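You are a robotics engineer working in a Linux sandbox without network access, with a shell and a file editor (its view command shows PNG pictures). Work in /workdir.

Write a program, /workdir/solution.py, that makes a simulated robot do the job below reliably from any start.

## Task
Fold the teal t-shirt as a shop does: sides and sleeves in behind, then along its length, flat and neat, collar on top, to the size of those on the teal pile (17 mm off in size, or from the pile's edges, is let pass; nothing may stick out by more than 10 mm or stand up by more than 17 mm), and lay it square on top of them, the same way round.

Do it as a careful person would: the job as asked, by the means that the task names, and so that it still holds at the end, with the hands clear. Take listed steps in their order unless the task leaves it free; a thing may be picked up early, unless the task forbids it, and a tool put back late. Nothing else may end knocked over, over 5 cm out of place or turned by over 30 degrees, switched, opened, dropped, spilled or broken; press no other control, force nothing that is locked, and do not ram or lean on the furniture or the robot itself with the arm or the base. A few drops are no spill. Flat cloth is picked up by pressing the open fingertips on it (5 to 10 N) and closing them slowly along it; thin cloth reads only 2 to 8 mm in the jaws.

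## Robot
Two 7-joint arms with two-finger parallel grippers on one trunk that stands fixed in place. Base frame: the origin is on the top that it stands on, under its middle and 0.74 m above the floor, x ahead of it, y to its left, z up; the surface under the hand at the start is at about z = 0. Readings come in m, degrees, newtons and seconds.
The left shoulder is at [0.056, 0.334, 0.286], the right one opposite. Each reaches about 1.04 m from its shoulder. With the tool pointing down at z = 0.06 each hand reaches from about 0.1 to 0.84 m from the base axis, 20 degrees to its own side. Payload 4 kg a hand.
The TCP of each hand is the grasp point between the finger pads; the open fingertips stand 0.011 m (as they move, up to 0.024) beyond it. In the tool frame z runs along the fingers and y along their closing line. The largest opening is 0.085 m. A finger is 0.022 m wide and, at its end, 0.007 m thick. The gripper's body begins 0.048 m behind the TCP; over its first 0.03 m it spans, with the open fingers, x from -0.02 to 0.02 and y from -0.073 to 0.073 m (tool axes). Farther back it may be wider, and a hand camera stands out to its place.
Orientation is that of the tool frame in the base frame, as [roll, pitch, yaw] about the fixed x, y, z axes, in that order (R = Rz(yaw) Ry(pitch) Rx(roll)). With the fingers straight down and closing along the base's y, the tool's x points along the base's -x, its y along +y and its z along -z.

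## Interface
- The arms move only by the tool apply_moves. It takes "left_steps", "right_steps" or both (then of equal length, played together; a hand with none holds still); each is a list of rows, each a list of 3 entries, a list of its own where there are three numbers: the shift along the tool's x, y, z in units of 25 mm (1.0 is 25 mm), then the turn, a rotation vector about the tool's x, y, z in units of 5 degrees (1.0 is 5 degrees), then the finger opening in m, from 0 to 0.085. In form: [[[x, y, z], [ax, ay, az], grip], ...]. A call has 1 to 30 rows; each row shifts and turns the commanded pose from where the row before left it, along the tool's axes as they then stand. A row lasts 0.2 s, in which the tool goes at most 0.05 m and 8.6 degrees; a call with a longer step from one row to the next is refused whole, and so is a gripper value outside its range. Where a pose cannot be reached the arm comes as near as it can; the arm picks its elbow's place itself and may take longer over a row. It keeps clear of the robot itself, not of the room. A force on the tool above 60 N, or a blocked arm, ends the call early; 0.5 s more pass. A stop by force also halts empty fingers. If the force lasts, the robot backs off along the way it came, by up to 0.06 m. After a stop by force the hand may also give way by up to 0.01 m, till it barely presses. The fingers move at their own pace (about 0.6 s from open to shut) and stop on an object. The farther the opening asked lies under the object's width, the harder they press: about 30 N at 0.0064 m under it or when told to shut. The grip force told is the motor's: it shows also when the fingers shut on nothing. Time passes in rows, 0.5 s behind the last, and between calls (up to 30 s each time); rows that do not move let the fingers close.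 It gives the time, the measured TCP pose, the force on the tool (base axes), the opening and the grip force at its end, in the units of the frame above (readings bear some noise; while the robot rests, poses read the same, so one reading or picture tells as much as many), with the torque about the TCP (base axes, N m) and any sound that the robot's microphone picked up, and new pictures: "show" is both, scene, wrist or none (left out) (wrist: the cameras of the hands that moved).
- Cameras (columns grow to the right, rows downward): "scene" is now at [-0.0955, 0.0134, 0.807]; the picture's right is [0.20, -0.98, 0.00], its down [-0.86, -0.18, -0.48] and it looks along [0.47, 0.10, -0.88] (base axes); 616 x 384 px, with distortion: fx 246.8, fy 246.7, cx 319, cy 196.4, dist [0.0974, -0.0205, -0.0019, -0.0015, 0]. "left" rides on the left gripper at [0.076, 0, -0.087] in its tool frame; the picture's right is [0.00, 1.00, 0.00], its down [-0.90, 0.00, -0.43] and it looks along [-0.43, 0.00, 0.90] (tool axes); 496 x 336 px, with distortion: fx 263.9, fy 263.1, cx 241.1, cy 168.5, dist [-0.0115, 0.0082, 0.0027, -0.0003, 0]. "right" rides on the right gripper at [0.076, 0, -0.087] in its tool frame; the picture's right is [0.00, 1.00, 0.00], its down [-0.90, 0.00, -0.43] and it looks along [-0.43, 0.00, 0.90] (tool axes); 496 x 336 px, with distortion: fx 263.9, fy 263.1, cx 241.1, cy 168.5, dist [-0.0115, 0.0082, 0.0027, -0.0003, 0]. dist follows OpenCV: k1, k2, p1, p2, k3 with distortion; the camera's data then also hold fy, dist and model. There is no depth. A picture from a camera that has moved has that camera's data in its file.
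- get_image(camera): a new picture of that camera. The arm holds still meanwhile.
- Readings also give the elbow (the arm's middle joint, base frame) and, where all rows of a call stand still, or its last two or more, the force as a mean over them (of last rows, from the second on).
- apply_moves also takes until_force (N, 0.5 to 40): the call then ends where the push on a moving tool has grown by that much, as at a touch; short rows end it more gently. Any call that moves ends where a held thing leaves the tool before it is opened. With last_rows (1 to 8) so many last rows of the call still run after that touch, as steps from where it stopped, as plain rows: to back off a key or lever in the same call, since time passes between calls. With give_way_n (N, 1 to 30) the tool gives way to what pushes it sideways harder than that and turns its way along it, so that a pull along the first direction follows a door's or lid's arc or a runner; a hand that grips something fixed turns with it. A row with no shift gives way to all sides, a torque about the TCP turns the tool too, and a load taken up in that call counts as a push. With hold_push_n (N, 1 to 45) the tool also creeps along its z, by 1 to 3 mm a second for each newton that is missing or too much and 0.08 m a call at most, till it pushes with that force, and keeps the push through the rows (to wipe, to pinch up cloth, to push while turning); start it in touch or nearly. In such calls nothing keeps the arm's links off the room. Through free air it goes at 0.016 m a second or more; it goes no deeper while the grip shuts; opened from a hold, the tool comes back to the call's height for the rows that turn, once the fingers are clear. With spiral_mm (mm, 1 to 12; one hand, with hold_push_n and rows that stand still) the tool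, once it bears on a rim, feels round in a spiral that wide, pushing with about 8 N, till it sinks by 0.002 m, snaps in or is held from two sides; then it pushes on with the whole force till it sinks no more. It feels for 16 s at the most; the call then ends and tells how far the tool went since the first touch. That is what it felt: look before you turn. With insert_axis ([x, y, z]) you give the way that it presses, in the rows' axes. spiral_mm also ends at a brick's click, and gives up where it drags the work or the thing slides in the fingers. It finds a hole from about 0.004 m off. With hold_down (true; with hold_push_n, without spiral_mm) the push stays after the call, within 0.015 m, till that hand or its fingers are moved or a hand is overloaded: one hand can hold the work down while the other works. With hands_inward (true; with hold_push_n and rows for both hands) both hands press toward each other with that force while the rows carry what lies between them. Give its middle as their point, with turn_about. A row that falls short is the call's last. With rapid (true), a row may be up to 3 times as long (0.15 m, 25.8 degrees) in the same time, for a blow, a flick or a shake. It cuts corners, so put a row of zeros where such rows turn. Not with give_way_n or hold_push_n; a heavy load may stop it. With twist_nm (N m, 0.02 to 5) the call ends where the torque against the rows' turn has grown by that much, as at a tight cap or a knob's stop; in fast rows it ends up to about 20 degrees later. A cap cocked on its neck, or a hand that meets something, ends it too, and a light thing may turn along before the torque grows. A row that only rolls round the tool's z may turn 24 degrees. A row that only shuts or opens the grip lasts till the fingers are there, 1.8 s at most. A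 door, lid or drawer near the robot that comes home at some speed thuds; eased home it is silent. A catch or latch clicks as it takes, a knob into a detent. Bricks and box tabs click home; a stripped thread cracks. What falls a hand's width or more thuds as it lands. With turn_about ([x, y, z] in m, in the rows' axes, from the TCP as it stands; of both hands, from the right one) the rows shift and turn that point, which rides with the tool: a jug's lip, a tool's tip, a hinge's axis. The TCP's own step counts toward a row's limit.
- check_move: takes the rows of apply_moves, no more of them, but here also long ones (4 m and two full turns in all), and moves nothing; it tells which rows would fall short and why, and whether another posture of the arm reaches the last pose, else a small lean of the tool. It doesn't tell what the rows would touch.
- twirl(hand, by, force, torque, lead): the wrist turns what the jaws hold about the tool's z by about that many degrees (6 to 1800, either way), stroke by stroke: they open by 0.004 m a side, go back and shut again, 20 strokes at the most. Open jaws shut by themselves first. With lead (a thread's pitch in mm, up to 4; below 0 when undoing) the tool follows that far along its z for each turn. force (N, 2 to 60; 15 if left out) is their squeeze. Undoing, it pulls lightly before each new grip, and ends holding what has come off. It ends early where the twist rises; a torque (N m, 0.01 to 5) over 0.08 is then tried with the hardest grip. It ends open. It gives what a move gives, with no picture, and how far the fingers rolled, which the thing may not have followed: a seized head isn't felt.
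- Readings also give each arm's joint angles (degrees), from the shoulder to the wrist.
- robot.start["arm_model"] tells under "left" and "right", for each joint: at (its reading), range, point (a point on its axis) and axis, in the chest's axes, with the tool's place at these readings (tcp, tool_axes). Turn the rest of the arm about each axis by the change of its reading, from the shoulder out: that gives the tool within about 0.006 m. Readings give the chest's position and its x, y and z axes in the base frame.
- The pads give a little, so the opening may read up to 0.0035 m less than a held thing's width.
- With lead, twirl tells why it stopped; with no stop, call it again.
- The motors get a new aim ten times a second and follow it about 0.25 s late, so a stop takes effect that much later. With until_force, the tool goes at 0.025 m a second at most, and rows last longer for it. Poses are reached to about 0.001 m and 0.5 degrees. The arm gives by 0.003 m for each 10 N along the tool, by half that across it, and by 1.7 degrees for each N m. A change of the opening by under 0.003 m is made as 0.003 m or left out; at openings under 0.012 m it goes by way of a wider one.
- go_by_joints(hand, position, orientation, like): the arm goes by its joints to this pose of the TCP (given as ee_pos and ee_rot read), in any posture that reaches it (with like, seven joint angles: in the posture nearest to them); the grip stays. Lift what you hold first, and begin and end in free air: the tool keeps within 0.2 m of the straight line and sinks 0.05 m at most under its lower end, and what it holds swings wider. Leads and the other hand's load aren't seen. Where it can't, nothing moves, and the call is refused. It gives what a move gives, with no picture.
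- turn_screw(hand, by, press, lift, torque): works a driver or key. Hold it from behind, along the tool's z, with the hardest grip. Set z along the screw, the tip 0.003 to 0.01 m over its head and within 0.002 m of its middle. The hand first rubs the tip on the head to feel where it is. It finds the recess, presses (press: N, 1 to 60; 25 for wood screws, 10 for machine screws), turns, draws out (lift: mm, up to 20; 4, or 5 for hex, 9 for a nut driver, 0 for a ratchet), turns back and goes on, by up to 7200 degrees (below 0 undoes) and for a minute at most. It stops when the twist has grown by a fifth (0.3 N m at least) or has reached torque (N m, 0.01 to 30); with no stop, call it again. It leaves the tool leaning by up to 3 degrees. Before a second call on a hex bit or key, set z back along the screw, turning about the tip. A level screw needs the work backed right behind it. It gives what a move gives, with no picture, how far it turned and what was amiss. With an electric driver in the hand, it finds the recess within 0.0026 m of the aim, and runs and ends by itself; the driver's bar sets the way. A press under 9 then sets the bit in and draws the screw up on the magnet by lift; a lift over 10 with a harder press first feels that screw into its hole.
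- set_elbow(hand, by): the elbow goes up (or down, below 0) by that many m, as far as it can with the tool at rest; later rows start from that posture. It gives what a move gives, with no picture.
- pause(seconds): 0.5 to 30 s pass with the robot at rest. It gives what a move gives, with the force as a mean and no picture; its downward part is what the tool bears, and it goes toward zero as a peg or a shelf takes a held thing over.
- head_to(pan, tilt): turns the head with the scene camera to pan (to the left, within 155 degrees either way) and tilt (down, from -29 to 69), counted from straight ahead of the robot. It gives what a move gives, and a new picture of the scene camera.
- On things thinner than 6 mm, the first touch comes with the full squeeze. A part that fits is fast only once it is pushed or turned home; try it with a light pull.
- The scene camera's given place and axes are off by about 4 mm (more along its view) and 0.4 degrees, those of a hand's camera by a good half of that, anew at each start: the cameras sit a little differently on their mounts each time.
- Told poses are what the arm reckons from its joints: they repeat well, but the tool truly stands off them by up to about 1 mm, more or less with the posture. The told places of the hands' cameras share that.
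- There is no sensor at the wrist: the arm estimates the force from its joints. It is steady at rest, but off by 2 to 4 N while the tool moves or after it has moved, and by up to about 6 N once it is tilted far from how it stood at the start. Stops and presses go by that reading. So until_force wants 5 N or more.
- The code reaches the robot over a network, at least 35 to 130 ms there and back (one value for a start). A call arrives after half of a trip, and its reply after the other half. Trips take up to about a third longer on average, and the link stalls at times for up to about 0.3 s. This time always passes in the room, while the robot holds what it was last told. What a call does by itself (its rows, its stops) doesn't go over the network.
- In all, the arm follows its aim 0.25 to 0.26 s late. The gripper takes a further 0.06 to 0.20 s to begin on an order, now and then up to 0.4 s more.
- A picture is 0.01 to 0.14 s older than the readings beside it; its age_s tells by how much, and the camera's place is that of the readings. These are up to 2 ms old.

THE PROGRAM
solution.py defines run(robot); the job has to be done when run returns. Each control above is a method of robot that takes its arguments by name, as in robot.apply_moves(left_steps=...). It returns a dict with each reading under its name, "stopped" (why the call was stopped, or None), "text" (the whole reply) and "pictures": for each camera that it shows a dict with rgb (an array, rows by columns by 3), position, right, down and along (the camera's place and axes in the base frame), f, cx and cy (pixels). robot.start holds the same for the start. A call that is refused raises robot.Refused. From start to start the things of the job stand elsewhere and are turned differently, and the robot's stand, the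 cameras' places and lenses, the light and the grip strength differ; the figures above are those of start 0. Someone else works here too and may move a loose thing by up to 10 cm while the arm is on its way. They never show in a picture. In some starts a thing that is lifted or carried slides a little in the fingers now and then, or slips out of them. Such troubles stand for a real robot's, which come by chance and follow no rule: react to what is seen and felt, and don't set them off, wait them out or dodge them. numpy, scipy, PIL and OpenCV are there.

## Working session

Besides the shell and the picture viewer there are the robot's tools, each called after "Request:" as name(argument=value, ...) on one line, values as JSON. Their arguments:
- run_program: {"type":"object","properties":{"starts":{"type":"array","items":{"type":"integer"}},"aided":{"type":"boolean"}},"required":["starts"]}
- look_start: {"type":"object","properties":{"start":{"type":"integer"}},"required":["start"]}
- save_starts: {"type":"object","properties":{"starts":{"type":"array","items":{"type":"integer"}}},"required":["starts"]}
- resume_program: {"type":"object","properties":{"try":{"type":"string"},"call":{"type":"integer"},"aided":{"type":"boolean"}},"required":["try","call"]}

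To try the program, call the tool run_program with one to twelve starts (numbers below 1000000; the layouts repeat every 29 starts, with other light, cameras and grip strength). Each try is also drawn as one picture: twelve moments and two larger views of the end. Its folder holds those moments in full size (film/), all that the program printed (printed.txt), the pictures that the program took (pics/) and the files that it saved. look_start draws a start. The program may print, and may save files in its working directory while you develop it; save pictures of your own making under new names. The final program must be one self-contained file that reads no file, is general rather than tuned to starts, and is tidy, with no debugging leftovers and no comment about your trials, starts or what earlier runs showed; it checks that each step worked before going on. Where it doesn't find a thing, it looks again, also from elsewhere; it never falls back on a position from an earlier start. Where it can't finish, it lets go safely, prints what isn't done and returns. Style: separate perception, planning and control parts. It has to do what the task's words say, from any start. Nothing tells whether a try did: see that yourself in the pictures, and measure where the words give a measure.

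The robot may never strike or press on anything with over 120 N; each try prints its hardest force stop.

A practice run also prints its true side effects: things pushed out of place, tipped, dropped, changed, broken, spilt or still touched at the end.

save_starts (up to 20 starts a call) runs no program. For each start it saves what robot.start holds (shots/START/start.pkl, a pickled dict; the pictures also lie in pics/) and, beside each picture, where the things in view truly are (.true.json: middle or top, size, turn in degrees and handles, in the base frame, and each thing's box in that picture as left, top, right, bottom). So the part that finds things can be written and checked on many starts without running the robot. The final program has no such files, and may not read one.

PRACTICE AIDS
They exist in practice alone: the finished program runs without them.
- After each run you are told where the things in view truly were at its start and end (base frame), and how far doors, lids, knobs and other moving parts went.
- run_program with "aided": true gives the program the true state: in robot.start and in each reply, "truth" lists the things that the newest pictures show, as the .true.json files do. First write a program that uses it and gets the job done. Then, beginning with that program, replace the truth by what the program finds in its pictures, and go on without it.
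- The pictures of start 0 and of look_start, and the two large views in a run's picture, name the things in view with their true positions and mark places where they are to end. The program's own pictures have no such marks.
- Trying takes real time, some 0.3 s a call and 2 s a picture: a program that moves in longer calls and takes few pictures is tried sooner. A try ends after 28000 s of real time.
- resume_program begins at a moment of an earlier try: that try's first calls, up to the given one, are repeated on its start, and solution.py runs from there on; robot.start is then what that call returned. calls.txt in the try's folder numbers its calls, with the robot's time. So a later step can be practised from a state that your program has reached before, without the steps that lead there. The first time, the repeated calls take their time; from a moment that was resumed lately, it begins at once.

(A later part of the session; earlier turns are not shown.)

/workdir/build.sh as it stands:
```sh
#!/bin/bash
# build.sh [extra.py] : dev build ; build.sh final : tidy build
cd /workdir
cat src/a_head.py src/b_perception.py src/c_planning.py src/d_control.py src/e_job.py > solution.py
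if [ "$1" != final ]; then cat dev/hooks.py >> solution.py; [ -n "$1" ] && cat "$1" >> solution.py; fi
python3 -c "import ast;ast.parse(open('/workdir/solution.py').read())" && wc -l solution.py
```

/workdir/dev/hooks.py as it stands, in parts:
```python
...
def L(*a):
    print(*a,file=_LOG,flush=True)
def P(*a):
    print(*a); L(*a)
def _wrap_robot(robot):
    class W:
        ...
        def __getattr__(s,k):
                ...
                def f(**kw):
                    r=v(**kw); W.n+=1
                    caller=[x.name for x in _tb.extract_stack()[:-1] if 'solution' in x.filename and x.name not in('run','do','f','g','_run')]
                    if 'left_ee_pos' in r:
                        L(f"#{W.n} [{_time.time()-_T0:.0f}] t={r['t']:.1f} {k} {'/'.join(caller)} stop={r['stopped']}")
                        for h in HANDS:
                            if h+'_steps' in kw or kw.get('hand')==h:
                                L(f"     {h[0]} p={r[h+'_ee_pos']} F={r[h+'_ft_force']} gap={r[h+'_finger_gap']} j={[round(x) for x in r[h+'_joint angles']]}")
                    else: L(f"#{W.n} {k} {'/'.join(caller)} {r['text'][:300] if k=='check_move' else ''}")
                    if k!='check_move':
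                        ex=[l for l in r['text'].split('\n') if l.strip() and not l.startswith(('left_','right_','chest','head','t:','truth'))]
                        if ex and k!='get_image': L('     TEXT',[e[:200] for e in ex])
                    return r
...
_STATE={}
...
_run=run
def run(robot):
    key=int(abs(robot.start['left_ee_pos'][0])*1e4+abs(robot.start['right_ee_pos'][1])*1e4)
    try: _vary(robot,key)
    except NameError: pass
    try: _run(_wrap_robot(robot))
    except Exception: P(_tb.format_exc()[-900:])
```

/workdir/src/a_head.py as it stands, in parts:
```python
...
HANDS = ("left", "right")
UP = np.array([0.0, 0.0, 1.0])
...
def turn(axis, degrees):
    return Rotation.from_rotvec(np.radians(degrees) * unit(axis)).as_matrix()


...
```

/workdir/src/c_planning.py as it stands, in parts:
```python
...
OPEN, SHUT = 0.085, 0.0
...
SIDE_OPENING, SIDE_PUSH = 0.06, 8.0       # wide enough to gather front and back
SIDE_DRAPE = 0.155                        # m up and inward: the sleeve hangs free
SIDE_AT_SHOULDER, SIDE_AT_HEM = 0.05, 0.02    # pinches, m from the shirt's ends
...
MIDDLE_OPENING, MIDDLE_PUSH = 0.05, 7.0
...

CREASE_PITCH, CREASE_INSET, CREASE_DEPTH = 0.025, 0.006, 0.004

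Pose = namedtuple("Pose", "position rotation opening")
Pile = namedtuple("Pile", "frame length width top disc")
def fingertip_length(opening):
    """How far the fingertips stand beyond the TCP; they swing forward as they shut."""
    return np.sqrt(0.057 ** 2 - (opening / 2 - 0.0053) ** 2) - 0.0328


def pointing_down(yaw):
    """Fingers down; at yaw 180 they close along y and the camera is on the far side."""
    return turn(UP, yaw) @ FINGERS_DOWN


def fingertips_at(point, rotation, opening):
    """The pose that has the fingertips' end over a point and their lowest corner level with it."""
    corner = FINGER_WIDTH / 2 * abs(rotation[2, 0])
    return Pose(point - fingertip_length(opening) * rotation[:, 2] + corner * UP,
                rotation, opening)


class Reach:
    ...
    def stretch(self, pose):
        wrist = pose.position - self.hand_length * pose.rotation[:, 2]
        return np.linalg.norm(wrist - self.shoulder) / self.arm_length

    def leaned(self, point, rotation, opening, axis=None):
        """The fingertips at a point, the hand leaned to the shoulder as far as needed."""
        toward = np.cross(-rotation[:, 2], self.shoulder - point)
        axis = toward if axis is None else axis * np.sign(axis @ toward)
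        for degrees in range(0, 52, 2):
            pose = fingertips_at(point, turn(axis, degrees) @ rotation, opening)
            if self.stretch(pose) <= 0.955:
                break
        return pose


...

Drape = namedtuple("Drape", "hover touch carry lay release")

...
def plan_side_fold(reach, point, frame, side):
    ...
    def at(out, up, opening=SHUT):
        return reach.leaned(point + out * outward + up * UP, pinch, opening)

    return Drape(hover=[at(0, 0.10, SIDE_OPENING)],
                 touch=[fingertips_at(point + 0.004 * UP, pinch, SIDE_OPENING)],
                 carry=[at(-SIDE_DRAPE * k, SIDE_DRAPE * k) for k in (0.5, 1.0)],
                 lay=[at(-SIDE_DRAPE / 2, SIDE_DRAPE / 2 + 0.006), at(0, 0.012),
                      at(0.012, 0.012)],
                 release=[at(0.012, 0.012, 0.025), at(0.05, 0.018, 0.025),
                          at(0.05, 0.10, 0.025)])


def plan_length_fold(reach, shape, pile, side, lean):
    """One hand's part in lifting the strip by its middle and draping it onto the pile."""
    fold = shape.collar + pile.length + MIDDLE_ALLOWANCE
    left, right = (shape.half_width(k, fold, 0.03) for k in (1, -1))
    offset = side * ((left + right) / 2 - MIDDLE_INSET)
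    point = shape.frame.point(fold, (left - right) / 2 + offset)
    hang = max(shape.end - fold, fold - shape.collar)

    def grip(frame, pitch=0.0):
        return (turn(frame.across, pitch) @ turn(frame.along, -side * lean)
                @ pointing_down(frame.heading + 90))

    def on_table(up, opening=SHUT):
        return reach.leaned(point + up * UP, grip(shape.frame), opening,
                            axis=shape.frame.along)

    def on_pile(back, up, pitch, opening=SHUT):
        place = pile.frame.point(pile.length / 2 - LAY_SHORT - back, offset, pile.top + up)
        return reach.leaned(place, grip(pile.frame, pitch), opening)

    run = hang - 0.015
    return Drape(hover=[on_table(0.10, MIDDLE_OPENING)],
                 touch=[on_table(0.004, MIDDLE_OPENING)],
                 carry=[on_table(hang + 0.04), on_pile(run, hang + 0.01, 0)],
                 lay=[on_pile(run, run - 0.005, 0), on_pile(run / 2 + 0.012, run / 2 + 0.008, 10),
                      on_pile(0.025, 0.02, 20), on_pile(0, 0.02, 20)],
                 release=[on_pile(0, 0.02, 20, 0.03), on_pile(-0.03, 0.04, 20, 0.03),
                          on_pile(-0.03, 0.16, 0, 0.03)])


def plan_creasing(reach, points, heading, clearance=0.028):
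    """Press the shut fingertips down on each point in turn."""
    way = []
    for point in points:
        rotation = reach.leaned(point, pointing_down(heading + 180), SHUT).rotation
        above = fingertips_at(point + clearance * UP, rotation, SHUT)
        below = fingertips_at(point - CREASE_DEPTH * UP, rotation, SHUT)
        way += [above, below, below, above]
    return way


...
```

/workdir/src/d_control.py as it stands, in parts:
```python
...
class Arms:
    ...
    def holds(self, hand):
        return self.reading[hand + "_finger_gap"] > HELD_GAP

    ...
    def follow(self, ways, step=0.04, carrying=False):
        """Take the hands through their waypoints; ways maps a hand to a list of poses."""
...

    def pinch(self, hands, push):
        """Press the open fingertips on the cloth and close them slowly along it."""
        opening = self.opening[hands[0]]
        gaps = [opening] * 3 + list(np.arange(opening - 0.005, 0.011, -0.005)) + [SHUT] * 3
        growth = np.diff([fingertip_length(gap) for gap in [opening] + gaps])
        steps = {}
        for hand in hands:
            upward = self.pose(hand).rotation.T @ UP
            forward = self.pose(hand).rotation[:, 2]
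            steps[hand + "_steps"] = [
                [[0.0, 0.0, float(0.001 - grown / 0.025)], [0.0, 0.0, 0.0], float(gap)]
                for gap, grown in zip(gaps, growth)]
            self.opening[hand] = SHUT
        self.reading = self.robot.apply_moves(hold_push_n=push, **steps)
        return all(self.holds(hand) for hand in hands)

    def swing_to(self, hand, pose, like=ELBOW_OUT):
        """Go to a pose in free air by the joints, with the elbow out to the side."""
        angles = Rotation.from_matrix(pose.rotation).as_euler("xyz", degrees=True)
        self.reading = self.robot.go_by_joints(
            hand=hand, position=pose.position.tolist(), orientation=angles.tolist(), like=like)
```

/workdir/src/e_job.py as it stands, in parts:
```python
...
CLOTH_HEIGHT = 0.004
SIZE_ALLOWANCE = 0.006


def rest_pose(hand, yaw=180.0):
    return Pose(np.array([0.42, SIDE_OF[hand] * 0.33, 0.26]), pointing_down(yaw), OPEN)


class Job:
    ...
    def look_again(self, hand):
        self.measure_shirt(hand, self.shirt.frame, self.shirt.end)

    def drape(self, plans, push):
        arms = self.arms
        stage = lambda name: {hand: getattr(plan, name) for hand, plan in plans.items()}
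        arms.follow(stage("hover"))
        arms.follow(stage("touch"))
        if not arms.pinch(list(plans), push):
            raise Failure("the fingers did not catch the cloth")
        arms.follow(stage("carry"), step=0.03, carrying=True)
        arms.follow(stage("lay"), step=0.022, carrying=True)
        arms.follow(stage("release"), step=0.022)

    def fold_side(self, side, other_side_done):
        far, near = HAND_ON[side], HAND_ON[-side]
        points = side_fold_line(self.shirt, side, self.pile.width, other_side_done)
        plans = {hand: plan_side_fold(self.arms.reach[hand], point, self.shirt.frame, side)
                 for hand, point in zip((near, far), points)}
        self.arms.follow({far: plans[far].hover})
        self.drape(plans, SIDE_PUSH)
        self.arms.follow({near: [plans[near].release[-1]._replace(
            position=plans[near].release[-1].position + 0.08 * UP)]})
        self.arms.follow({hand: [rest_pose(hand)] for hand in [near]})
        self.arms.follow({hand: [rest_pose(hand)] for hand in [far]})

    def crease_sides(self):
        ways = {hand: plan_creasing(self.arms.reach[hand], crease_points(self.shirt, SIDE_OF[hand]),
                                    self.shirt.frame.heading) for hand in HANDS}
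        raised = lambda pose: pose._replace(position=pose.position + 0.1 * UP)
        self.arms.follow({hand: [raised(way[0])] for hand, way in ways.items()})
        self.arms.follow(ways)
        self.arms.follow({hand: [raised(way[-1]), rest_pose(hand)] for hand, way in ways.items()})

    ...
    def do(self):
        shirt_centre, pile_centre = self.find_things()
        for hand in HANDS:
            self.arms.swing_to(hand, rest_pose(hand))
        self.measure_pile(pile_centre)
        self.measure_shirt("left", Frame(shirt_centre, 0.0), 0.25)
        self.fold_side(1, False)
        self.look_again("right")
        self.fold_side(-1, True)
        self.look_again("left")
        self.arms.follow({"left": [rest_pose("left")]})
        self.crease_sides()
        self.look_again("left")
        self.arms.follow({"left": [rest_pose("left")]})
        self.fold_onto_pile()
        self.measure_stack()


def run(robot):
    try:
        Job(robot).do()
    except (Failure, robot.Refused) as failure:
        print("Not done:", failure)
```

```bash
cd /workdir; ls runs/018_start6 runs/018_start6/pics; cut -c1-260 runs/018_start6/log.txt; tail -8 runs/018_start10/log.txt | cut -c1-400
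```

```text
runs/018_start6:
calls.txt
film
film.png
log.txt
pics
printed.txt
solution.py
state.pkl

runs/018_start6/pics:
000_left.json
000_left.png
000_right.json
000_right.png
000_scene.json
000_scene.png
006_right.json
006_right.png
008_right.json
008_right.png
012_left.json
012_left.png
029_right.json
029_right.png
047_left.json
047_left.png
#1 [6] t=10.4 go_by_joints swing_to stop=None
     l p=[0.4199, 0.3298, 0.2599] F=[1.0, 0.1, 1.0] gap=0.0851 j=[-54, 31, -81, 103, 32, 74, -34]
#2 [12] t=20.1 go_by_joints swing_to stop=None
     r p=[0.4204, -0.3298, 0.2599] F=[-0.6, 0.6, 1.3] gap=0.0851 j=[-54, 31, -81, 103, 32, 74, -34]
#3 [13] t=21.2 apply_moves measure_pile/view_from/follow stop=None
     r p=[0.4262, -0.2597, 0.3135] F=[-1.1, -0.9, 1.3] gap=0.0851 j=[-42, 28, -80, 93, 28, 82, -41]
     TEXT ["right joints allow a turn about the tool's z of: [160.0, -250.0]"]
#4 get_image measure_pile/view_from/picture 
#5 [15] t=23.8 apply_moves measure_pile/view_from/follow stop=None
     r p=[0.4425, -0.3723, 0.3121] F=[-0.6, 0.2, 0.9] gap=0.0851 j=[-58, 32, -83, 92, 32, 85, -23]
     TEXT ["right joints allow a turn about the tool's z of: [180.0, -230.0]"]
#6 get_image measure_pile/view_from/picture 
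#7 [17] t=25.8 apply_moves measure_pile/follow stop=None
     r p=[0.4201, -0.3296, 0.2606] F=[-0.9, 0.2, 1.9] gap=0.0851 j=[-54, 31, -81, 103, 32, 75, -34]
     TEXT ["right joints allow a turn about the tool's z of: [170.0, -250.0]"]
PILE [ 0.3865 -0.3769  0.    ] 3.9 0.224 x 0.186 top 0.041
#8 [19] t=28.9 apply_moves measure_shirt/view_from/follow stop=None
     l p=[0.4979, 0.01, 0.3186] F=[0.5, -0.1, 2.2] gap=0.0851 j=[10, 38, -62, 71, 43, 85, -66]
     TEXT ["left joints allow a turn about the tool's z of: [250.0, -120.0]"]
#9 get_image measure_shirt/view_from/picture 
SHIRT disc [310, 19] hd -0.3 col -134 len 439 L 128 nan nan nan 163 163 144 R 141 nan nan nan 163 163 144
#10 [22] t=32.2 apply_moves fold_side/follow stop=None
     l p=[0.5961, 0.1092, 0.1195] F=[0.6, -0.3, 1.7] gap=0.0605 j=[-2, 58, -57, 71, 48, 74, -53]
     TEXT ["left joints allow a turn about the tool's z of: [240.0, -190.0]"]
#11 [24] t=36.1 apply_moves fold_side/drape/follow stop=None
     l p=[0.5945, 0.1107, 0.118] F=[0.9, -0.9, 1.9] gap=0.0605 j=[-3, 58, -57, 72, 48, 73, -53]
     r p=[0.2285, 0.1075, 0.1198] F=[-2.0, 0.4, -0.1] gap=0.06 j=[38, 45, -52, 97, 40, 59, -104]
     TEXT ["left joints allow a turn about the tool's z of: [240.0, -170.0]", "right joints allow a turn about the tool's z of: [140.0, -300.0]"]
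#12 [28] t=38.1 apply_moves fold_side/drape/follow stop=None
     l p=[0.5948, 0.1106, 0.0225] F=[1.6, -0.8, 1.5] gap=0.0605 j=[-2, 65, -51, 76, 52, 64, -56]
     r p=[0.2262, 0.1092, 0.023] F=[-1.2, 0.9, 0.8] gap=0.06 j=[43, 53, -44, 100, 49, 47, -111]
     TEXT ["left joints allow a turn about the tool's z of: [240.0, -180.0]", "right joints allow a turn about the tool's z of: [150.0, -300.0]"]
#13 [87] t=46.9 apply_moves fold_side/drape/pinch stop=None
     l p=[0.5965, 0.1103, 0.0263] F=[-0.1, -0.4, 8.3] gap=0.0039 j=[-2, 65, -51, 75, 52, 64, -55]
     r p=[0.2261, 0.1106, 0.0265] F=[-0.9, -0.4, 7.3] gap=0.006 j=[43, 53, -43, 100, 48, 48, -110]
     TEXT ["left joints allow a turn about the tool's z of: [240.0, -180.0]", "right joints allow a turn about the tool's z of: [150.0, -300.0]"]
#14 [101] t=49.1 apply_moves fold_side/drape/follow stop=None
     l p=[0.5943, -0.0444, 0.1736] F=[0.8, -0.2, 0.8] gap=0.0039 j=[21, 62, -52, 43, 44, 89, -53]
     r p=[0.2264, -0.0488, 0.175] F=[0.5, -0.3, 0.3] gap=0.006 j=[10, 26, -65, 118, 29, 54, -91]
     TEXT ["left joints allow a turn about the tool's z of: [230.0, -130.0]", "right joints allow a turn about the tool's z of: [110.0, -320.0]"]
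#15 [118] t=51.9 apply_moves fold_side/drape/follow stop=None
     l p=[0.5944, 0.1228, 0.0355] F=[0.5, -0.3, 1.5] gap=0.0039 j=[-3, 63, -51, 76, 50, 64, -54]
     r p=[0.2254, 0.1207, 0.0351] F=[0.1, -0.2, 1.0] gap=0.006 j=[43, 53, -44, 98, 47, 50, -108]
     TEXT ["left joints allow a turn about the tool's z of: [240.0, -180.0]", "right joints allow a turn about the tool's z of: [150.0, -300.0]"]
#16 [127] t=54.6 apply_moves fold_side/drape/follow stop=None
     l p=[0.5964, 0.1613, 0.1226] F=[0.8, -0.1, 2.2] gap=0.0248 j=[-8, 56, -55, 75, 46, 72, -48]
     r p=[0.2268, 0.1581, 0.1245] F=[-1.0, -0.1, 0.8] gap=0.0248 j=[44, 48, -50, 86, 40, 64, -102]
     TEXT ["left joints allow a turn about the tool's z of: [230.0, -170.0]", "right joints allow a turn about the tool's z of: [140.0, -300.0]"]
#17 [128] t=55.8 apply_moves fold_side/follow stop=None
     r p=[0.2262, 0.1581, 0.2039] F=[-1.2, -0.3, 1.0] gap=0.0248 j=[43, 43, -53, 80, 35, 74, -98]
     TEXT ["right joints allow a turn about the tool's z of: [140.0, -300.0]"]
#18 [132] t=59.2 apply_moves fold_side/follow stop=None
     r p=[0.4199, -0.331, 0.26] F=[0.0, 1.4, -0.8] gap=0.0851 j=[-54, 28, -77, 103, 29, 73, -31]
     TEXT ["right joints allow a turn about the tool's z of: [170.0, -250.0]"]
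#19 [136] t=61.4 apply_moves fold_side/follow stop=None
     l p=[0.42, 0.3303, 0.2607] F=[1.0, 0.1, 2.0] gap=0.0851 j=[-54, 29, -79, 103, 30, 73, -33]
     TEXT ["left joints allow a turn about the tool's z of: [250.0, -170.0]"]
#20 [138] t=64.1 apply_moves look_again/measure_shirt/view_from/follow stop=None
     r p=[0.4822, 0.0178, 0.3199] F=[-1.5, -0.3, 0.3] gap=0.0851 j=[15, 37, -58, 70, 42, 84, -68]
     TEXT ["right joints allow a turn about the tool's z of: [120.0, -260.0]"]
#21 get_image look_again/measure_shirt/view_from/picture 
SHIRT disc [305, 50] hd 1.1 col -130 len 439 L 93 94 90 88 87 88 91 R 155 nan nan 166 167 168 147
#22 [141] t=66.6 apply_moves fold_side/follow stop=None
     r p=[0.5952, -0.0462, 0.1179] F=[-0.4, -0.3, 1.3] gap=0.0605 j=[6, 60, -53, 64, 46, 76, -53]
     TEXT ["right joints allow a turn about the tool's z of: [170.0, -240.0]"]
#23 [144] t=70.2 apply_moves fold_side/drape/follow stop=None
     l p=[0.2252, -0.0364, 0.1209] F=[0.9, 0.4, 1.9] gap=0.0605 j=[30, 38, -53, 110, 38, 52, -102]
     r p=[0.5964, -0.0463, 0.1196] F=[-0.2, -0.1, 0.6] gap=0.0605 j=[6, 60, -53, 63, 46, 76, -53]
     TEXT ["left joints allow a turn about the tool's z of: [310.0, -150.0]", "right joints allow a turn about the tool's z of: [170.0, -240.0]"]
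#24 [147] t=71.5 apply_moves fold_side/drape/follow stop=None
     l p=[0.2261, -0.0374, 0.0221] F=[0.5, -1.3, 3.0] gap=0.0605 j=[38, 47, -41, 114, 51, 38, -114]
     r p=[0.5958, -0.0461, 0.022] F=[-0.4, 0.1, 1.9] gap=0.0605 j=[7, 67, -50, 68, 50, 66, -56]
     TEXT ["left joints allow a turn about the tool's z of: [310.0, -160.0]", "right joints allow a turn about the tool's z of: [170.0, -240.0]"]
#25 [212] t=81.5 apply_moves fold_side/drape/pinch stop=None
     l p=[0.227, -0.0382, 0.0265] F=[1.8, -1.1, 8.2] gap=0.0064 j=[38, 47, -41, 114, 50, 39, -113]
     r p=[0.5969, -0.0455, 0.0265] F=[-0.2, 1.2, 7.5] gap=0.0039 j=[7, 66, -49, 68, 50, 66, -57]
     TEXT ["left joints allow a turn about the tool's z of: [310.0, -160.0]", "right joints allow a turn about the tool's z of: [170.0, -240.0]"]
#26 [227] t=83.8 apply_moves fold_side/drape/follow stop=None
     l p=[0.2223, 0.1195, 0.1757] F=[1.6, -1.5, 0.5] gap=0.0064 j=[-8, 19, -73, 127, 24, 50, -81]
     r p=[0.5915, 0.1082, 0.1745] F=[-1.6, 0.0, -0.3] gap=0.0039 j=[28, 64, -51, 36, 45, 88, -53]
     TEXT ["left joints allow a turn about the tool's z of: [320.0, -110.0]", "right joints allow a turn about the tool's z of: [130.0, -230.0]"]
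#27 [244] t=86.6 apply_moves fold_side/drape/follow stop=None
     l p=[0.2269, -0.0507, 0.0368] F=[1.0, 0.6, 1.7] gap=0.0064 j=[38, 47, -42, 111, 47, 42, -110]
     r p=[0.5956, -0.0585, 0.0358] F=[-0.4, 1.0, 2.1] gap=0.0039 j=[5, 65, -50, 70, 49, 66, -56]
     TEXT ["left joints allow a turn about the tool's z of: [310.0, -160.0]", "right joints allow a turn about the tool's z of: [170.0, -240.0]"]
#28 [253] t=89.5 apply_moves fold_side/drape/follow stop=None
     l p=[0.2267, -0.0877, 0.1226] F=[0.8, -1.3, 2.4] gap=0.0253 j=[37, 41, -49, 100, 38, 56, -103]
     r p=[0.5971, -0.0954, 0.1238] F=[0.5, 0.0, -0.6] gap=0.0253 j=[1, 58, -53, 68, 45, 74, -50]
     TEXT ["left joints allow a turn about the tool's z of: [310.0, -150.0]", "right joints allow a turn about the tool's z of: [170.0, -240.0]"]
#29 [253] t=90.7 apply_moves fold_side/follow stop=None
     l p=[0.2269, -0.0866, 0.2044] F=[1.1, 0.1, 1.1] gap=0.0253 j=[34, 35, -55, 94, 31, 67, -97]
     TEXT ["left joints allow a turn about the tool's z of: [300.0, -140.0]"]
#30 [255] t=93.8 apply_moves fold_side/follow stop=None
     l p=[0.4204, 0.3301, 0.2625] F=[-0.2, 0.7, 1.4] gap=0.0851 j=[-53, 26, -75, 102, 27, 72, -29]
     TEXT ["left joints allow a turn about the tool's z of: [250.0, -170.0]"]
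#31 [257] t=96.2 apply_moves fold_side/follow stop=None
     r p=[0.4186, -0.3297, 0.26] F=[-0.1, 0.8, 1.8] gap=0.0851 j=[-54, 28, -78, 103, 29, 72, -31]
     TEXT ["right joints allow a turn about the tool's z of: [170.0, -250.0]"]
#32 [259] t=99.2 apply_moves look_again/measure_shirt/view_from/follow stop=None
     l p=[0.4981, 0.0538, 0.3235] F=[0.7, -0.6, 1.0] gap=0.0851 j=[4, 35, -59, 72, 36, 84, -60]
     TEXT ["left joints allow a turn about the tool's z of: [250.0, -130.0]"]
#33 get_image look_again/measure_shirt/view_from/picture 
SHIRT disc [305, 14] hd -1.3 col -126 len 433 L 109 110 110 111 111 115 106 R 89 85 84 81 86 87 86
#34 [262] t=102.6 apply_moves follow stop=None
     l p=[0.4202, 0.3295, 0.26] F=[0.3, -0.1, 2.5] gap=0.0851 j=[-53, 26, -74, 103, 26, 71, -29]
     TEXT ["left joints allow a turn about the tool's z of: [250.0, -170.0]"]
#35 [265] t=105.7 apply_moves crease_sides/follow stop=None
     l p=[0.6019, 0.1164, 0.1512] F=[0.2, 0.6, 1.6] gap=0.0 j=[-1, 55, -52, 68, 41, 76, -46]
     r p=[0.5988, -0.0777, 0.1524] F=[-2.6, 0.5, 0.7] gap=0.0 j=[3, 56, -53, 64, 42, 78, -52]
     TEXT ["left joints allow a turn about the tool's z of: [230.0, -180.0]", "right joints allow a turn about the tool's z of: [170.0, -240.0]"]
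#36 [295] t=112.5 apply_moves crease_sides/follow stop=None
     l p=[0.4466, 0.1154, 0.0525] F=[0.8, 0.1, 0.5] gap=0.0 j=[-1, 49, -48, 105, 48, 49, -70]
     r p=[0.4431, -0.0671, 0.0514] F=[-1.1, 0.0, -0.4] gap=0.0 j=[5, 52, -50, 101, 49, 52, -78]
     TEXT ["left joints allow a turn about the tool's z of: [260.0, -200.0]", "right joints allow a turn about the tool's z of: [190.0, -270.0]"]
#37 [303] t=114.5 apply_moves crease_sides/follow stop=stopped in row 8 (right hand): the force on the tool passed its limit at 60 N (the readings are from after the stop); the commanded pose is now the measured one
     l p=[0.3966, 0.1153, 0.0282] F=[0.7, 0.0, 5.5] gap=0.0 j=[2, 48, -46, 114, 54, 42, -81]
     r p=[0.393, -0.0627, 0.0282] F=[-1.3, -0.6, 4.1] gap=0.0 j=[9, 51, -47, 109, 53, 46, -88]
     TEXT ["left joints allow a turn about the tool's z of: [270.0, -210.0]", "right joints allow a turn about the tool's z of: [190.0, -280.0]", 'stops so far: 1, the hardest at 60 N', 'stopped in row 8 (right hand): the force on the tool passed its limit at 
#37 [336] t=117.4 apply_moves crease_sides/follow stop=None
     l p=[0.2297, 0.0372, 0.0266] F=[-0.5, 1.4, 11.7] gap=0.0 j=[30, 43, -42, 126, 57, 33, -119]
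     r p=[0.2393, -0.1414, 0.0276] F=[2.2, -3.0, 28.5] gap=0.0 j=[19, 37, -38, 140, 71, 23, -117]
     TEXT ["left joints allow a turn about the tool's z of: [310.0, -180.0]", "right joints allow a turn about the tool's z of: [210.0, -310.0]"]
#38 [350] t=121.2 apply_moves crease_sides/follow stop=None
     l p=[0.1801, 0.0336, 0.0268] F=[-1.1, -1.4, 13.4] gap=0.0 j=[39, 41, -40, 129, 58, 30, -128]
     r p=[0.1903, -0.1467, 0.0415] F=[0.4, -0.2, -1.5] gap=0.0 j=[6, 66, -86, 145, 79, 68, -145]
     TEXT ['right hand out of reach, approached as far as the arm can: row 8 (row 8: joint 4 at its end (1 is at the shoulder); short by 0.022 m and 0.0 degrees)', "left joints allow a turn about the tool's z of: [320.0, -170.0]", "right joints allow a turn about the tool's z of: [30.0, -330.0]"]
```

View /workdir/runs/018_start6/film.png

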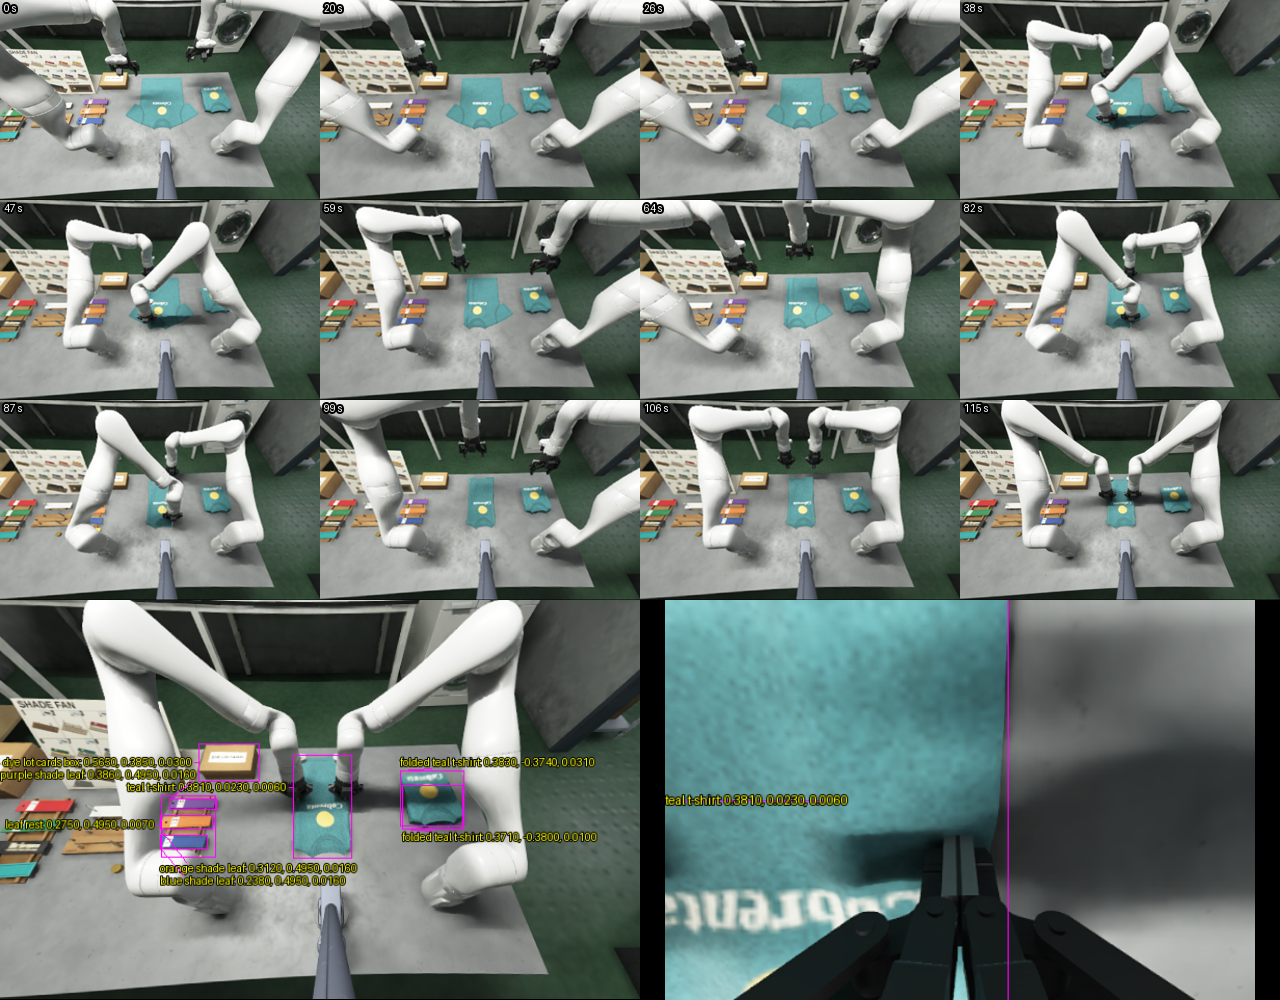

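```bash
cd /workdir && python3 - <<'E'
p='src/c_planning.py'; s=open(p).read()
s=s.replace('SIDE_DRAPE = 0.155 ','SIDE_DRAPE = 0.145 ')
s=s.replace("CREASE_PITCH, CREASE_INSET, CREASE_DEPTH = 0.025, 0.006, 0.004","CREASE_PITCH, CREASE_INSET, CREASE_DEPTH = 0.025, 0.006, 0.001\nSIDE_DRAG = 0.008\nSIDE_GATHER = 0.028")
s=s.replace('''        """The fingertips at a point, the hand leaned to the shoulder as far as needed."""
        toward = np.cross(-rotation[:, 2], self.shoulder - point)
        axis = toward if axis is None else axis * np.sign(axis @ toward)
        for degrees in range(0, 52, 2):
            pose = fingertips_at(point, turn(axis, degrees) @ rotation, opening)
            if self.stretch(pose) <= 0.955:
                break
        return pose
''','''        """The fingertips at a point, the hand leaned just enough to keep it in reach."""
        toward = np.cross(-rotation[:, 2], self.shoulder - point)
        axis = toward if axis is None else axis * np.sign(axis @ toward)
        if self.stretch(fingertips_at(point, rotation, opening)) < SHORTEST_STRETCH:
            axis = -axis
        for degrees in range(0, 52, 2):
            pose = fingertips_at(point, turn(axis, degrees) @ rotation, opening)
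            if SHORTEST_STRETCH <= self.stretch(pose) <= LONGEST_STRETCH:
                break
        return pose
''')
s=s.replace('''Pose = namedtuple("Pose"''','''SHORTEST_STRETCH, LONGEST_STRETCH = 0.40, 0.955

Pose = namedtuple("Pose"''')
s=s.replace('Drape = namedtuple("Drape", "hover touch carry lay release")','Drape = namedtuple("Drape", "hover touch drift carry lay release")')
s=s.replace('''        return reach.leaned(point + out * outward + up * UP, pinch, opening)

    return Drape(hover=[at(0, 0.10, SIDE_OPENING)],
                 touch=[fingertips_at(point + 0.004 * UP, pinch, SIDE_OPENING)],
                 carry=[at(-SIDE_DRAPE * k, SIDE_DRAPE * k) for k in (0.5, 1.0)],
                 lay=[at(-SIDE_DRAPE / 2, SIDE_DRAPE / 2 + 0.006), at(0, 0.012),
                      at(0.012, 0.012)],
                 release=[at(0.012, 0.012, 0.025), at(0.05, 0.018, 0.025),
                          at(0.05, 0.10, 0.025)])
''','''        return reach.leaned(point + (out - SIDE_GATHER) * outward + up * UP, pinch, opening)

    return Drape(hover=[at(SIDE_GATHER, 0.10, SIDE_OPENING)],
                 touch=[fingertips_at(point + 0.004 * UP, pinch, SIDE_OPENING)],
                 drift=-SIDE_GATHER * outward,
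                 carry=[at(-SIDE_DRAPE * k, SIDE_DRAPE * k) for k in (0.5, 1.0)],
                 lay=[at(-SIDE_DRAPE / 2, SIDE_DRAPE / 2 + 0.006), at(0, 0.012),
                      at(SIDE_DRAG, 0.012)],
                 release=[at(SIDE_DRAG, 0.012, 0.025), at(0.05, 0.018, 0.025),
                          at(0.05, 0.18, 0.025)])
''')
s=s.replace('''                 touch=[on_table(0.004, MIDDLE_OPENING)],
''','''                 touch=[on_table(0.004, MIDDLE_OPENING)],
                 drift=np.zeros(3),
''')
s=s.replace('''def plan_creasing(reach, points, heading, clearance=0.028):
    """Press the shut fingertips down on each point in turn."""
    way = []
    for point in points:
        rotation = reach.leaned(point, pointing_down(heading + 180), SHUT).rotation
        above = fingertips_at(point + clearance * UP, rotation, SHUT)
        below = fingertips_at(point - CREASE_DEPTH * UP, rotation, SHUT)
        way += [above, below, below, above]
    return way
''','''def plan_creasing(reach, points, frame):
    """Press the shut fingertips down on each point in turn, the last part slowly."""
    heights = (0.024, 0.012, 0.006, 0.002, -CREASE_DEPTH, -CREASE_DEPTH, 0.02)
    way = []
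    for point in points:
        rotation = reach.leaned(point, pointing_down(frame.heading + 180), SHUT,
                                axis=frame.across).rotation
        way += [fingertips_at(point + height * UP, rotation, SHUT) for height in heights]
    return way
''')
open(p,'w').write(s)
p='src/d_control.py'; s=open(p).read()
a=s.index('    def pinch('); b=s.index('    def swing_to')
s=s[:a]+'''    def pinch(self, drifts, push):
        """Press the open fingertips on the cloth and close them slowly along it.

        Each hand moves by its drift meanwhile, and draws back as its fingers grow longer.
        """
        steps = {}
        for hand, drift in drifts.items():
            opening = self.opening[hand]
            gaps = np.array([opening] * 4 + [*np.arange(opening - 0.005, 0.011, -0.005)]
                            + [SHUT] * 3)
            shifts = np.outer(-np.diff(gaps) / opening, self.pose(hand).rotation.T @ drift)
            shifts[:, 2] += 2.5e-5 - np.diff(fingertip_length(gaps))
            steps[hand + "_steps"] = [[(shift / 0.025).tolist(), [0.0] * 3, float(gap)]
                                      for shift, gap in zip(shifts, gaps[1:])]
            self.opening[hand] = SHUT
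        self.reading = self.robot.apply_moves(hold_push_n=push, **steps)
        return all(self.holds(hand) for hand in drifts)

'''+s[b:]
open(p,'w').write(s)
p='src/e_job.py'; s=open(p).read()
s=s.replace('arms.pinch(list(plans), push)','arms.pinch(stage("drift"), push)')
s=s.replace('''        self.arms.follow({near: [plans[near].release[-1]._replace(
            position=plans[near].release[-1].position + 0.08 * UP)]})
''','')
s=s.replace('self.shirt.frame.heading) for hand in HANDS}','self.shirt.frame) for hand in HANDS}')
s=s.replace('''        self.crease_sides()
        self.look_again("left")
        self.arms.follow({"left": [rest_pose("left")]})
''','''        if CREASE:
            self.crease_sides()
            self.look_again("left")
            self.arms.follow({"left": [rest_pose("left")]})
''').replace('SIZE_ALLOWANCE = 0.006','SIZE_ALLOWANCE = 0.006\nCREASE = True')
open(p,'w').write(s)
p='dev/hooks.py'; s=open(p).read()
import pickle
keys={}
for i in range(29):
    d=pickle.load(open(f'shots/{i}/start.pkl','rb')); keys[i]=(d['left_ee_pos'][0],d['left_ee_pos'][1],d['right_ee_pos'][0],d['right_ee_pos'][1])
s=s.replace("not l.startswith(('left_','right_','chest','head','t:','truth'))","not l.startswith(('left_','right_','chest','head','t:','truth','left joints','right joints'))")
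a=s.index('def run(robot):')
s=s[:a]+f'_KEYS={keys}\n'+'''def run(robot):
    d=robot.start; k=np.array([d['left_ee_pos'][0],d['left_ee_pos'][1],d['right_ee_pos'][0],d['right_ee_pos'][1]])
    lay=min(_KEYS,key=lambda i:np.linalg.norm(k-_KEYS[i])); _STATE['layout']=lay
    L('layout',lay,np.linalg.norm(k-_KEYS[lay]))
    if '_VARY' in globals():
        o=_VARY(lay); globals().update(o); P('VARY',o)
    try: _run(_wrap_robot(robot))
    except Exception: P(_tb.format_exc()[-900:])
'''
open(p,'w').write(s)
E
cat > dev/x.py <<'E'
def _VARY(l): return {'CREASE': l in (6,10,12)}
E
./build.sh dev/x.py
```

```text
709 solution.py
```

Request:
run_program(starts=[6,10,12,25,18,24])

```text
start 6: the program ran to its end; ended at 162 s after 51 calls; force stops 0; side effects: none; picture: runs/019_start6/film.png
truly, at the start (base frame, m): teal t-shirt middle [0.384, 0.017, 0.002], its own corners (two of the hem, then the upper outer ends) [[0.615, -0.15, 0.002], [0.616, 0.183, 0.002], [0.27, 0.269, 0.003], [0.269, -0.235, 0.003]], the middle of its top edge [0.181, 0.017, 0.002], 100% lying open; folded teal t-shirt middle [0.383, -0.374, 0.031], turned 94.0 degrees; dye lot cards box middle [0.565, 0.385, 0.03], turned -90.0 degrees; folded teal t-shirt middle [0.371, -0.38, 0.01], turned 91.0 degrees; purple shade leaf middle [0.386, 0.495, 0.016], turned -91.0 degrees; orange shade leaf middle [0.312, 0.495, 0.016], turned -89.0 degrees; leaf rest middle [0.275, 0.495, 0.007], turned -90.0 degrees; blue shade leaf middle [0.238, 0.495, 0.016], turned -93.0 degrees
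truly, at the end (base frame, m): teal t-shirt middle [0.401, -0.376, 0.052], its own corners (two of the hem, then the upper outer ends) [[0.342, -0.507, 0.002], [0.33, -0.323, 0.052], [0.314, -0.363, 0.044], [0.341, -0.369, 0.057]], the middle of its top edge [0.28, -0.397, 0.043], 34% lying open; dye lot cards box middle [0.565, 0.385, 0.03], turned -90.0 degrees; purple shade leaf middle [0.386, 0.495, 0.016], turned -91.0 degrees; folded teal t-shirt middle [0.383, -0.374, 0.031], turned 94.0 degrees; orange shade leaf middle [0.312, 0.495, 0.016], turned -89.0 degrees; folded teal t-shirt middle [0.371, -0.38, 0.01], turned 91.0 degrees; leaf rest middle [0.275, 0.495, 0.007], turned -90.0 degrees; blue shade leaf middle [0.238, 0.495, 0.016], turned -93.0 degrees; yellow shade leaf middle [0.164, 0.495, 0.016], turned -88.0 degrees
VARY {'CREASE': True}
SHIRT disc [310, 19] hd -0.4 col -134 len 439 L 126 nan nan nan 163 164 144 R 141 nan nan nan 163 163 145
SHIRT disc [304, 19] hd 1.3 col -129 len 439 L 93 90 88 85 84 86 86 R 133 nan nan 165 167 169 147
SHIRT disc [303, 17] hd 0.0 col -129 len 435 L 89 90 90 89 91 94 90 R 95 94 91 91 92 96 93
SHIRT disc [305, 17] hd -1.0 col -128 len 430 L 91 94 93 93 96 98 86 R 98 96 91 92 90 94 87
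STACK s -118..127 t -113..112 disc 13 -5 dh -3.3 | disc [400, -382] hd 0.6 col -132 len 246 L 104 113 103 97 R 100 109 99 92

start 10: the program ran to its end; ended at 167 s after 51 calls; force stops 0; side effects: none; picture: runs/019_start10/film.png
truly, at the start (base frame, m): teal t-shirt middle [0.364, -0.059, 0.002], its own corners (two of the hem, then the upper outer ends) [[0.603, -0.214, 0.002], [0.587, 0.119, 0.002], [0.237, 0.187, 0.003], [0.262, -0.317, 0.003]], the middle of its top edge [0.161, -0.07, 0.002], 100% lying open; dye lot cards box middle [0.565, 0.335, 0.03], turned -90.0 degrees; folded teal t-shirt middle [0.465, -0.428, 0.031], turned 109.0 degrees; folded teal t-shirt middle [0.457, -0.438, 0.01], turned 106.0 degrees; purple shade leaf middle [0.386, 0.445, 0.016], turned -91.0 degrees; orange shade leaf middle [0.312, 0.445, 0.016], turned -89.0 degrees; leaf rest middle [0.275, 0.445, 0.007], turned -90.0 degrees
truly, at the end (base frame, m): teal t-shirt middle [0.47, -0.427, 0.056], its own corners (two of the hem, then the upper outer ends) [[0.427, -0.517, 0.043], [0.421, -0.381, 0.057], [0.4, -0.387, 0.062], [0.393, -0.451, 0.05]], the middle of its top edge [0.352, -0.463, 0.042], 32% lying open; purple shade leaf middle [0.386, 0.445, 0.016], turned -91.0 degrees; dye lot cards box middle [0.565, 0.335, 0.03], turned -90.0 degrees; orange shade leaf middle [0.312, 0.445, 0.016], turned -89.0 degrees; folded teal t-shirt middle [0.466, -0.428, 0.031], turned 109.0 degrees; leaf rest middle [0.275, 0.445, 0.007], turned -90.0 degrees; blue shade leaf middle [0.238, 0.445, 0.016], turned -93.0 degrees; folded teal t-shirt middle [0.457, -0.438, 0.01], turned 106.0 degrees; yellow shade leaf middle [0.164,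 0.445, 0.016], turned -88.0 degrees; leaflet middle [0.559, 0.68, 0.133], turned -90.0 degrees; back cover middle [0.36, 0.68, 0.036], turned -90.0 degrees; cover rest middle [0.36, 0.68, 0.007], turned -90.0 degrees
VARY {'CREASE': True}
SHIRT disc [287, -60] hd 2.8 col -137 len 446 L 133 nan nan nan 165 165 165 R 127 nan nan nan 165 165 165
SHIRT disc [282, -54] hd 4.6 col -129 len 438 L 97 95 89 85 83 85 86 R 143 nan nan 165 167 168 145
SHIRT disc [280, -57] hd 1.9 col -126 len 437 L 97 97 96 96 90 97 94 R 93 89 84 83 86 89 88
SHIRT disc [280, -56] hd 1.6 col -126 len 435 L 97 98 96 96 92 95 91 R 95 90 87 85 88 90 85
STACK s -124..113 t -116..113 disc -8 5 dh 2.0 | disc [452, -425] hd 21.1 col -117 len 238 L 110 104 97 87 R 114 114 101 98

start 12: the program ran to its end; ended at 154 s after 50 calls; force stops 0; side effects: none; picture: runs/019_start12/film.png
truly, at the start (base frame, m): teal t-shirt middle [0.39, 0.003, 0.002], its own corners (two of the hem, then the upper outer ends) [[0.629, -0.153, 0.002], [0.613, 0.18, 0.002], [0.263, 0.249, 0.003], [0.287, -0.255, 0.003]], the middle of its top edge [0.187, -0.007, 0.002], 100% lying open; folded teal t-shirt middle [0.409, -0.375, 0.031], turned 100.0 degrees; folded teal t-shirt middle [0.398, -0.387, 0.01], turned 98.0 degrees; dye lot cards box middle [0.615, 0.385, 0.03], turned -90.0 degrees; purple shade leaf middle [0.436, 0.495, 0.016], turned -91.0 degrees; orange shade leaf middle [0.362, 0.495, 0.016], turned -89.0 degrees; leaf rest middle [0.325, 0.495, 0.007], turned -90.0 degrees; blue shade leaf middle [0.288, 0.495, 0.016], turned -93.0 degrees; yellow shade leaf middle [0.214, 0.495, 0.016], turned -88.0 degrees
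truly, at the end (base frame, m): teal t-shirt middle [0.432, -0.375, 0.06], its own corners (two of the hem, then the upper outer ends) [[0.388, -0.495, 0.011], [0.379, -0.264, 0.047], [0.358, -0.33, 0.07], [0.363, -0.37, 0.053]], the middle of its top edge [0.315, -0.419, 0.043], 30% lying open; purple shade leaf middle [0.436, 0.495, 0.016], turned -91.0 degrees; orange shade leaf middle [0.362, 0.495, 0.016], turned -89.0 degrees; dye lot cards box middle [0.615, 0.385, 0.03], turned -90.0 degrees; folded teal t-shirt middle [0.409, -0.375, 0.031], turned 100.0 degrees; leaf rest middle [0.325, 0.495, 0.007], turned -90.0 degrees; blue shade leaf middle [0.288, 0.495, 0.016], turned -93.0 degrees; folded teal t-shirt middle [0.398, -0.387, 0.01], turned 98.0 degrees; yellow shade leaf middle [0.214, 0.495, 0.016], turned -88.0 degrees
VARY {'CREASE': True}
SHIRT disc [311, 1] hd 2.3 col -135 len 442 L 140 nan nan nan 163 163 154 R 125 nan nan nan 164 164 164
SHIRT disc [316, 6] hd 2.8 col -130 len 440 L 95 93 89 89 88 88 89 R 138 nan nan 165 165 166 147
SHIRT disc [305, 1] hd 1.7 col -123 len 433 L 91 92 93 90 92 93 86 R 84 83 82 84 87 88 87
SHIRT disc [234, 6] hd 12.5 col -121 len 426 L 77 86 90 94 99 104 R 100 95 85 81 86 91
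STACK s -112..120 t -109..111 disc 3 -10 dh 2.7 | disc [422, -383] hd 13.0 col -113 len 228 L 98 116 102 86 R 91 96 90 77

start 25: the program ran to its end; ended at 123 s after 41 calls; force stops 0; side effects: none; picture: runs/019_start25/film.png
truly, at the start (base frame, m): teal t-shirt middle [0.399, -0.001, 0.002], its own corners (two of the hem, then the upper outer ends) [[0.645, -0.146, 0.002], [0.614, 0.186, 0.002], [0.262, 0.24, 0.003], [0.307, -0.262, 0.003]], the middle of its top edge [0.197, -0.019, 0.002], 100% lying open; folded teal t-shirt middle [0.439, -0.364, 0.031], turned 100.0 degrees; dye lot cards box middle [0.565, 0.385, 0.03], turned -90.0 degrees; folded teal t-shirt middle [0.428, -0.376, 0.01], turned 98.0 degrees; purple shade leaf middle [0.386, 0.495, 0.016], turned -91.0 degrees; orange shade leaf middle [0.312, 0.495, 0.016], turned -89.0 degrees; leaf rest middle [0.275, 0.495, 0.007], turned -90.0 degrees; blue shade leaf middle [0.238, 0.495, 0.016], turned -93.0 degrees
truly, at the end (base frame, m): teal t-shirt middle [0.442, -0.363, 0.053], its own corners (two of the hem, then the upper outer ends) [[0.393, -0.483, 0.034], [0.365, -0.293, 0.051], [0.372, -0.372, 0.043], [0.376, -0.373, 0.053]], the middle of its top edge [0.321, -0.385, 0.037], 33% lying open; dye lot cards box middle [0.565, 0.385, 0.03], turned -90.0 degrees; purple shade leaf middle [0.386, 0.495, 0.016], turned -91.0 degrees; folded teal t-shirt middle [0.439, -0.362, 0.031], turned 99.0 degrees; orange shade leaf middle [0.312, 0.495, 0.016], turned -89.0 degrees; folded teal t-shirt middle [0.428, -0.374, 0.01], turned 97.0 degrees; leaf rest middle [0.275, 0.495, 0.007], turned -90.0 degrees; blue shade leaf middle [0.238, 0.495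, 0.016], turned -93.0 degrees; yellow shade leaf middle [0.164, 0.495, 0.016], turned -88.0 degrees
VARY {'CREASE': False}
SHIRT disc [323, -8] hd 5.1 col -138 len 448 L 150 nan nan nan 166 166 166 R nan nan nan nan 167 167 167
SHIRT disc [315, 0] hd 5.7 col -129 len 440 L 96 95 92 93 93 93 94 R 142 nan nan nan 165 165 146
SHIRT disc [314, -7] hd 3.9 col -125 len 442 L 88 89 91 95 98 101 105 R 98 94 94 94 97 101 99
STACK s -124..119 t -111..126 disc -4 9 dh -2.4 | disc [427, -363] hd 8.7 col -121 len 244 L 113 114 103 99 R 114 120 110 104

start 18: the program ran to its end; ended at 121 s after 41 calls; force stops 0; side effects: none; picture: runs/019_start18/film.png
truly, at the start (base frame, m): teal t-shirt middle [0.391, 0.002, 0.002], its own corners (two of the hem, then the upper outer ends) [[0.611, -0.179, 0.002], [0.633, 0.153, 0.002], [0.293, 0.262, 0.003], [0.26, -0.242, 0.003]], the middle of its top edge [0.188, 0.015, 0.002], 100% lying open; dye lot cards box middle [0.615, 0.385, 0.03], turned -90.0 degrees; folded teal t-shirt middle [0.39, -0.396, 0.031], turned 78.0 degrees; folded teal t-shirt middle [0.38, -0.394, 0.01], turned 75.0 degrees; purple shade leaf middle [0.436, 0.495, 0.016], turned -91.0 degrees; orange shade leaf middle [0.362, 0.495, 0.016], turned -89.0 degrees; leaf rest middle [0.325, 0.495, 0.007], turned -90.0 degrees; blue shade leaf middle [0.288, 0.495, 0.016], turned -93.0 degrees
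truly, at the end (base frame, m): teal t-shirt middle [0.402, -0.394, 0.054], its own corners (two of the hem, then the upper outer ends) [[0.327, -0.449, 0.053], [0.354, -0.307, 0.046], [0.326, -0.388, 0.047], [0.325, -0.377, 0.055]], the middle of its top edge [0.277, -0.367, 0.043], 33% lying open; purple shade leaf middle [0.436, 0.495, 0.016], turned -91.0 degrees; orange shade leaf middle [0.362, 0.495, 0.016], turned -89.0 degrees; dye lot cards box middle [0.615, 0.385, 0.03], turned -90.0 degrees; folded teal t-shirt middle [0.39, -0.396, 0.031], turned 78.0 degrees; leaf rest middle [0.325, 0.495, 0.007], turned -90.0 degrees; blue shade leaf middle [0.288, 0.495, 0.016], turned -93.0 degrees; folded teal t-shirt middle [0.38, -0.394, 0.01], turned 75.0 degrees; yellow shade leaf middle [0.214, 0.495, 0.016], turned -88.0 degrees
VARY {'CREASE': False}
SHIRT disc [315, 3] hd -4.0 col -132 len 439 L 125 nan nan nan 163 163 143 R 140 nan nan nan 164 163 144
SHIRT disc [311, 15] hd -3.6 col -132 len 442 L 86 86 83 83 82 82 84 R 144 nan nan 164 164 164 164
SHIRT disc [305, 7] hd -5.1 col -114 len 429 L 81 83 84 85 87 90 R 96 94 90 92 93 97
STACK s -122..118 t -107..111 disc -3 12 dh 1.4 | disc [391, -386] hd -10.7 col -119 len 238 L 99 98 91 80 R 112 114 103 99

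start 24: the program ran to its end; ended at 120 s after 41 calls; force stops 0; side effects: none; picture: runs/019_start24/film.png
truly, at the start (base frame, m): teal t-shirt middle [0.366, -0.016, 0.002], its own corners (two of the hem, then the upper outer ends) [[0.596, -0.185, 0.002], [0.599, 0.148, 0.002], [0.254, 0.238, 0.003], [0.249, -0.267, 0.003]], the middle of its top edge [0.163, -0.014, 0.002], 100% lying open; folded teal t-shirt middle [0.45, -0.4, 0.031], turned 98.0 degrees; folded teal t-shirt middle [0.438, -0.41, 0.01], turned 96.0 degrees; dye lot cards box middle [0.565, 0.385, 0.03], turned -90.0 degrees; purple shade leaf middle [0.386, 0.495, 0.016], turned -91.0 degrees; orange shade leaf middle [0.312, 0.495, 0.016], turned -89.0 degrees; leaf rest middle [0.275, 0.495, 0.007], turned -90.0 degrees; blue shade leaf middle [0.238, 0.495, 0.016], turned -93.0 degrees
truly, at the end (base frame, m): teal t-shirt middle [0.458, -0.397, 0.054], its own corners (two of the hem, then the upper outer ends) [[0.38, -0.468, 0.048], [0.368, -0.339, 0.052], [0.399, -0.426, 0.049], [0.393, -0.373, 0.06]], the middle of its top edge [0.345, -0.421, 0.043], 30% lying open; dye lot cards box middle [0.565, 0.385, 0.03], turned -90.0 degrees; purple shade leaf middle [0.386, 0.495, 0.016], turned -91.0 degrees; folded teal t-shirt middle [0.45, -0.4, 0.031], turned 98.0 degrees; orange shade leaf middle [0.312, 0.495, 0.016], turned -89.0 degrees; folded teal t-shirt middle [0.438, -0.41, 0.01], turned 96.0 degrees; leaf rest middle [0.275, 0.495, 0.007], turned -90.0 degrees; blue shade leaf middle [0.238, 0.495, 0.016], turned -93.0 degrees; yellow shade leaf middle [0.164, 0.495, 0.016], turned -88.0 degrees
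VARY {'CREASE': False}
SHIRT disc [288, -13] hd -0.6 col -137 len 450 L 123 nan nan nan 167 167 166 R 143 nan nan nan 167 166 167
SHIRT disc [288, -10] hd 1.3 col -127 len 435 L 94 91 86 80 81 83 86 R 140 nan nan 164 167 169 143
SHIRT disc [284, -18] hd 0.9 col -130 len 443 L 94 95 91 87 90 92 97 R 88 84 82 86 92 95 97
STACK s -113..115 t -107..111 disc 8 0 dh 0.4 | disc [458, -399] hd 9.1 col -120 len 226 L 108 105 96 76 R 105 100 91 81
```

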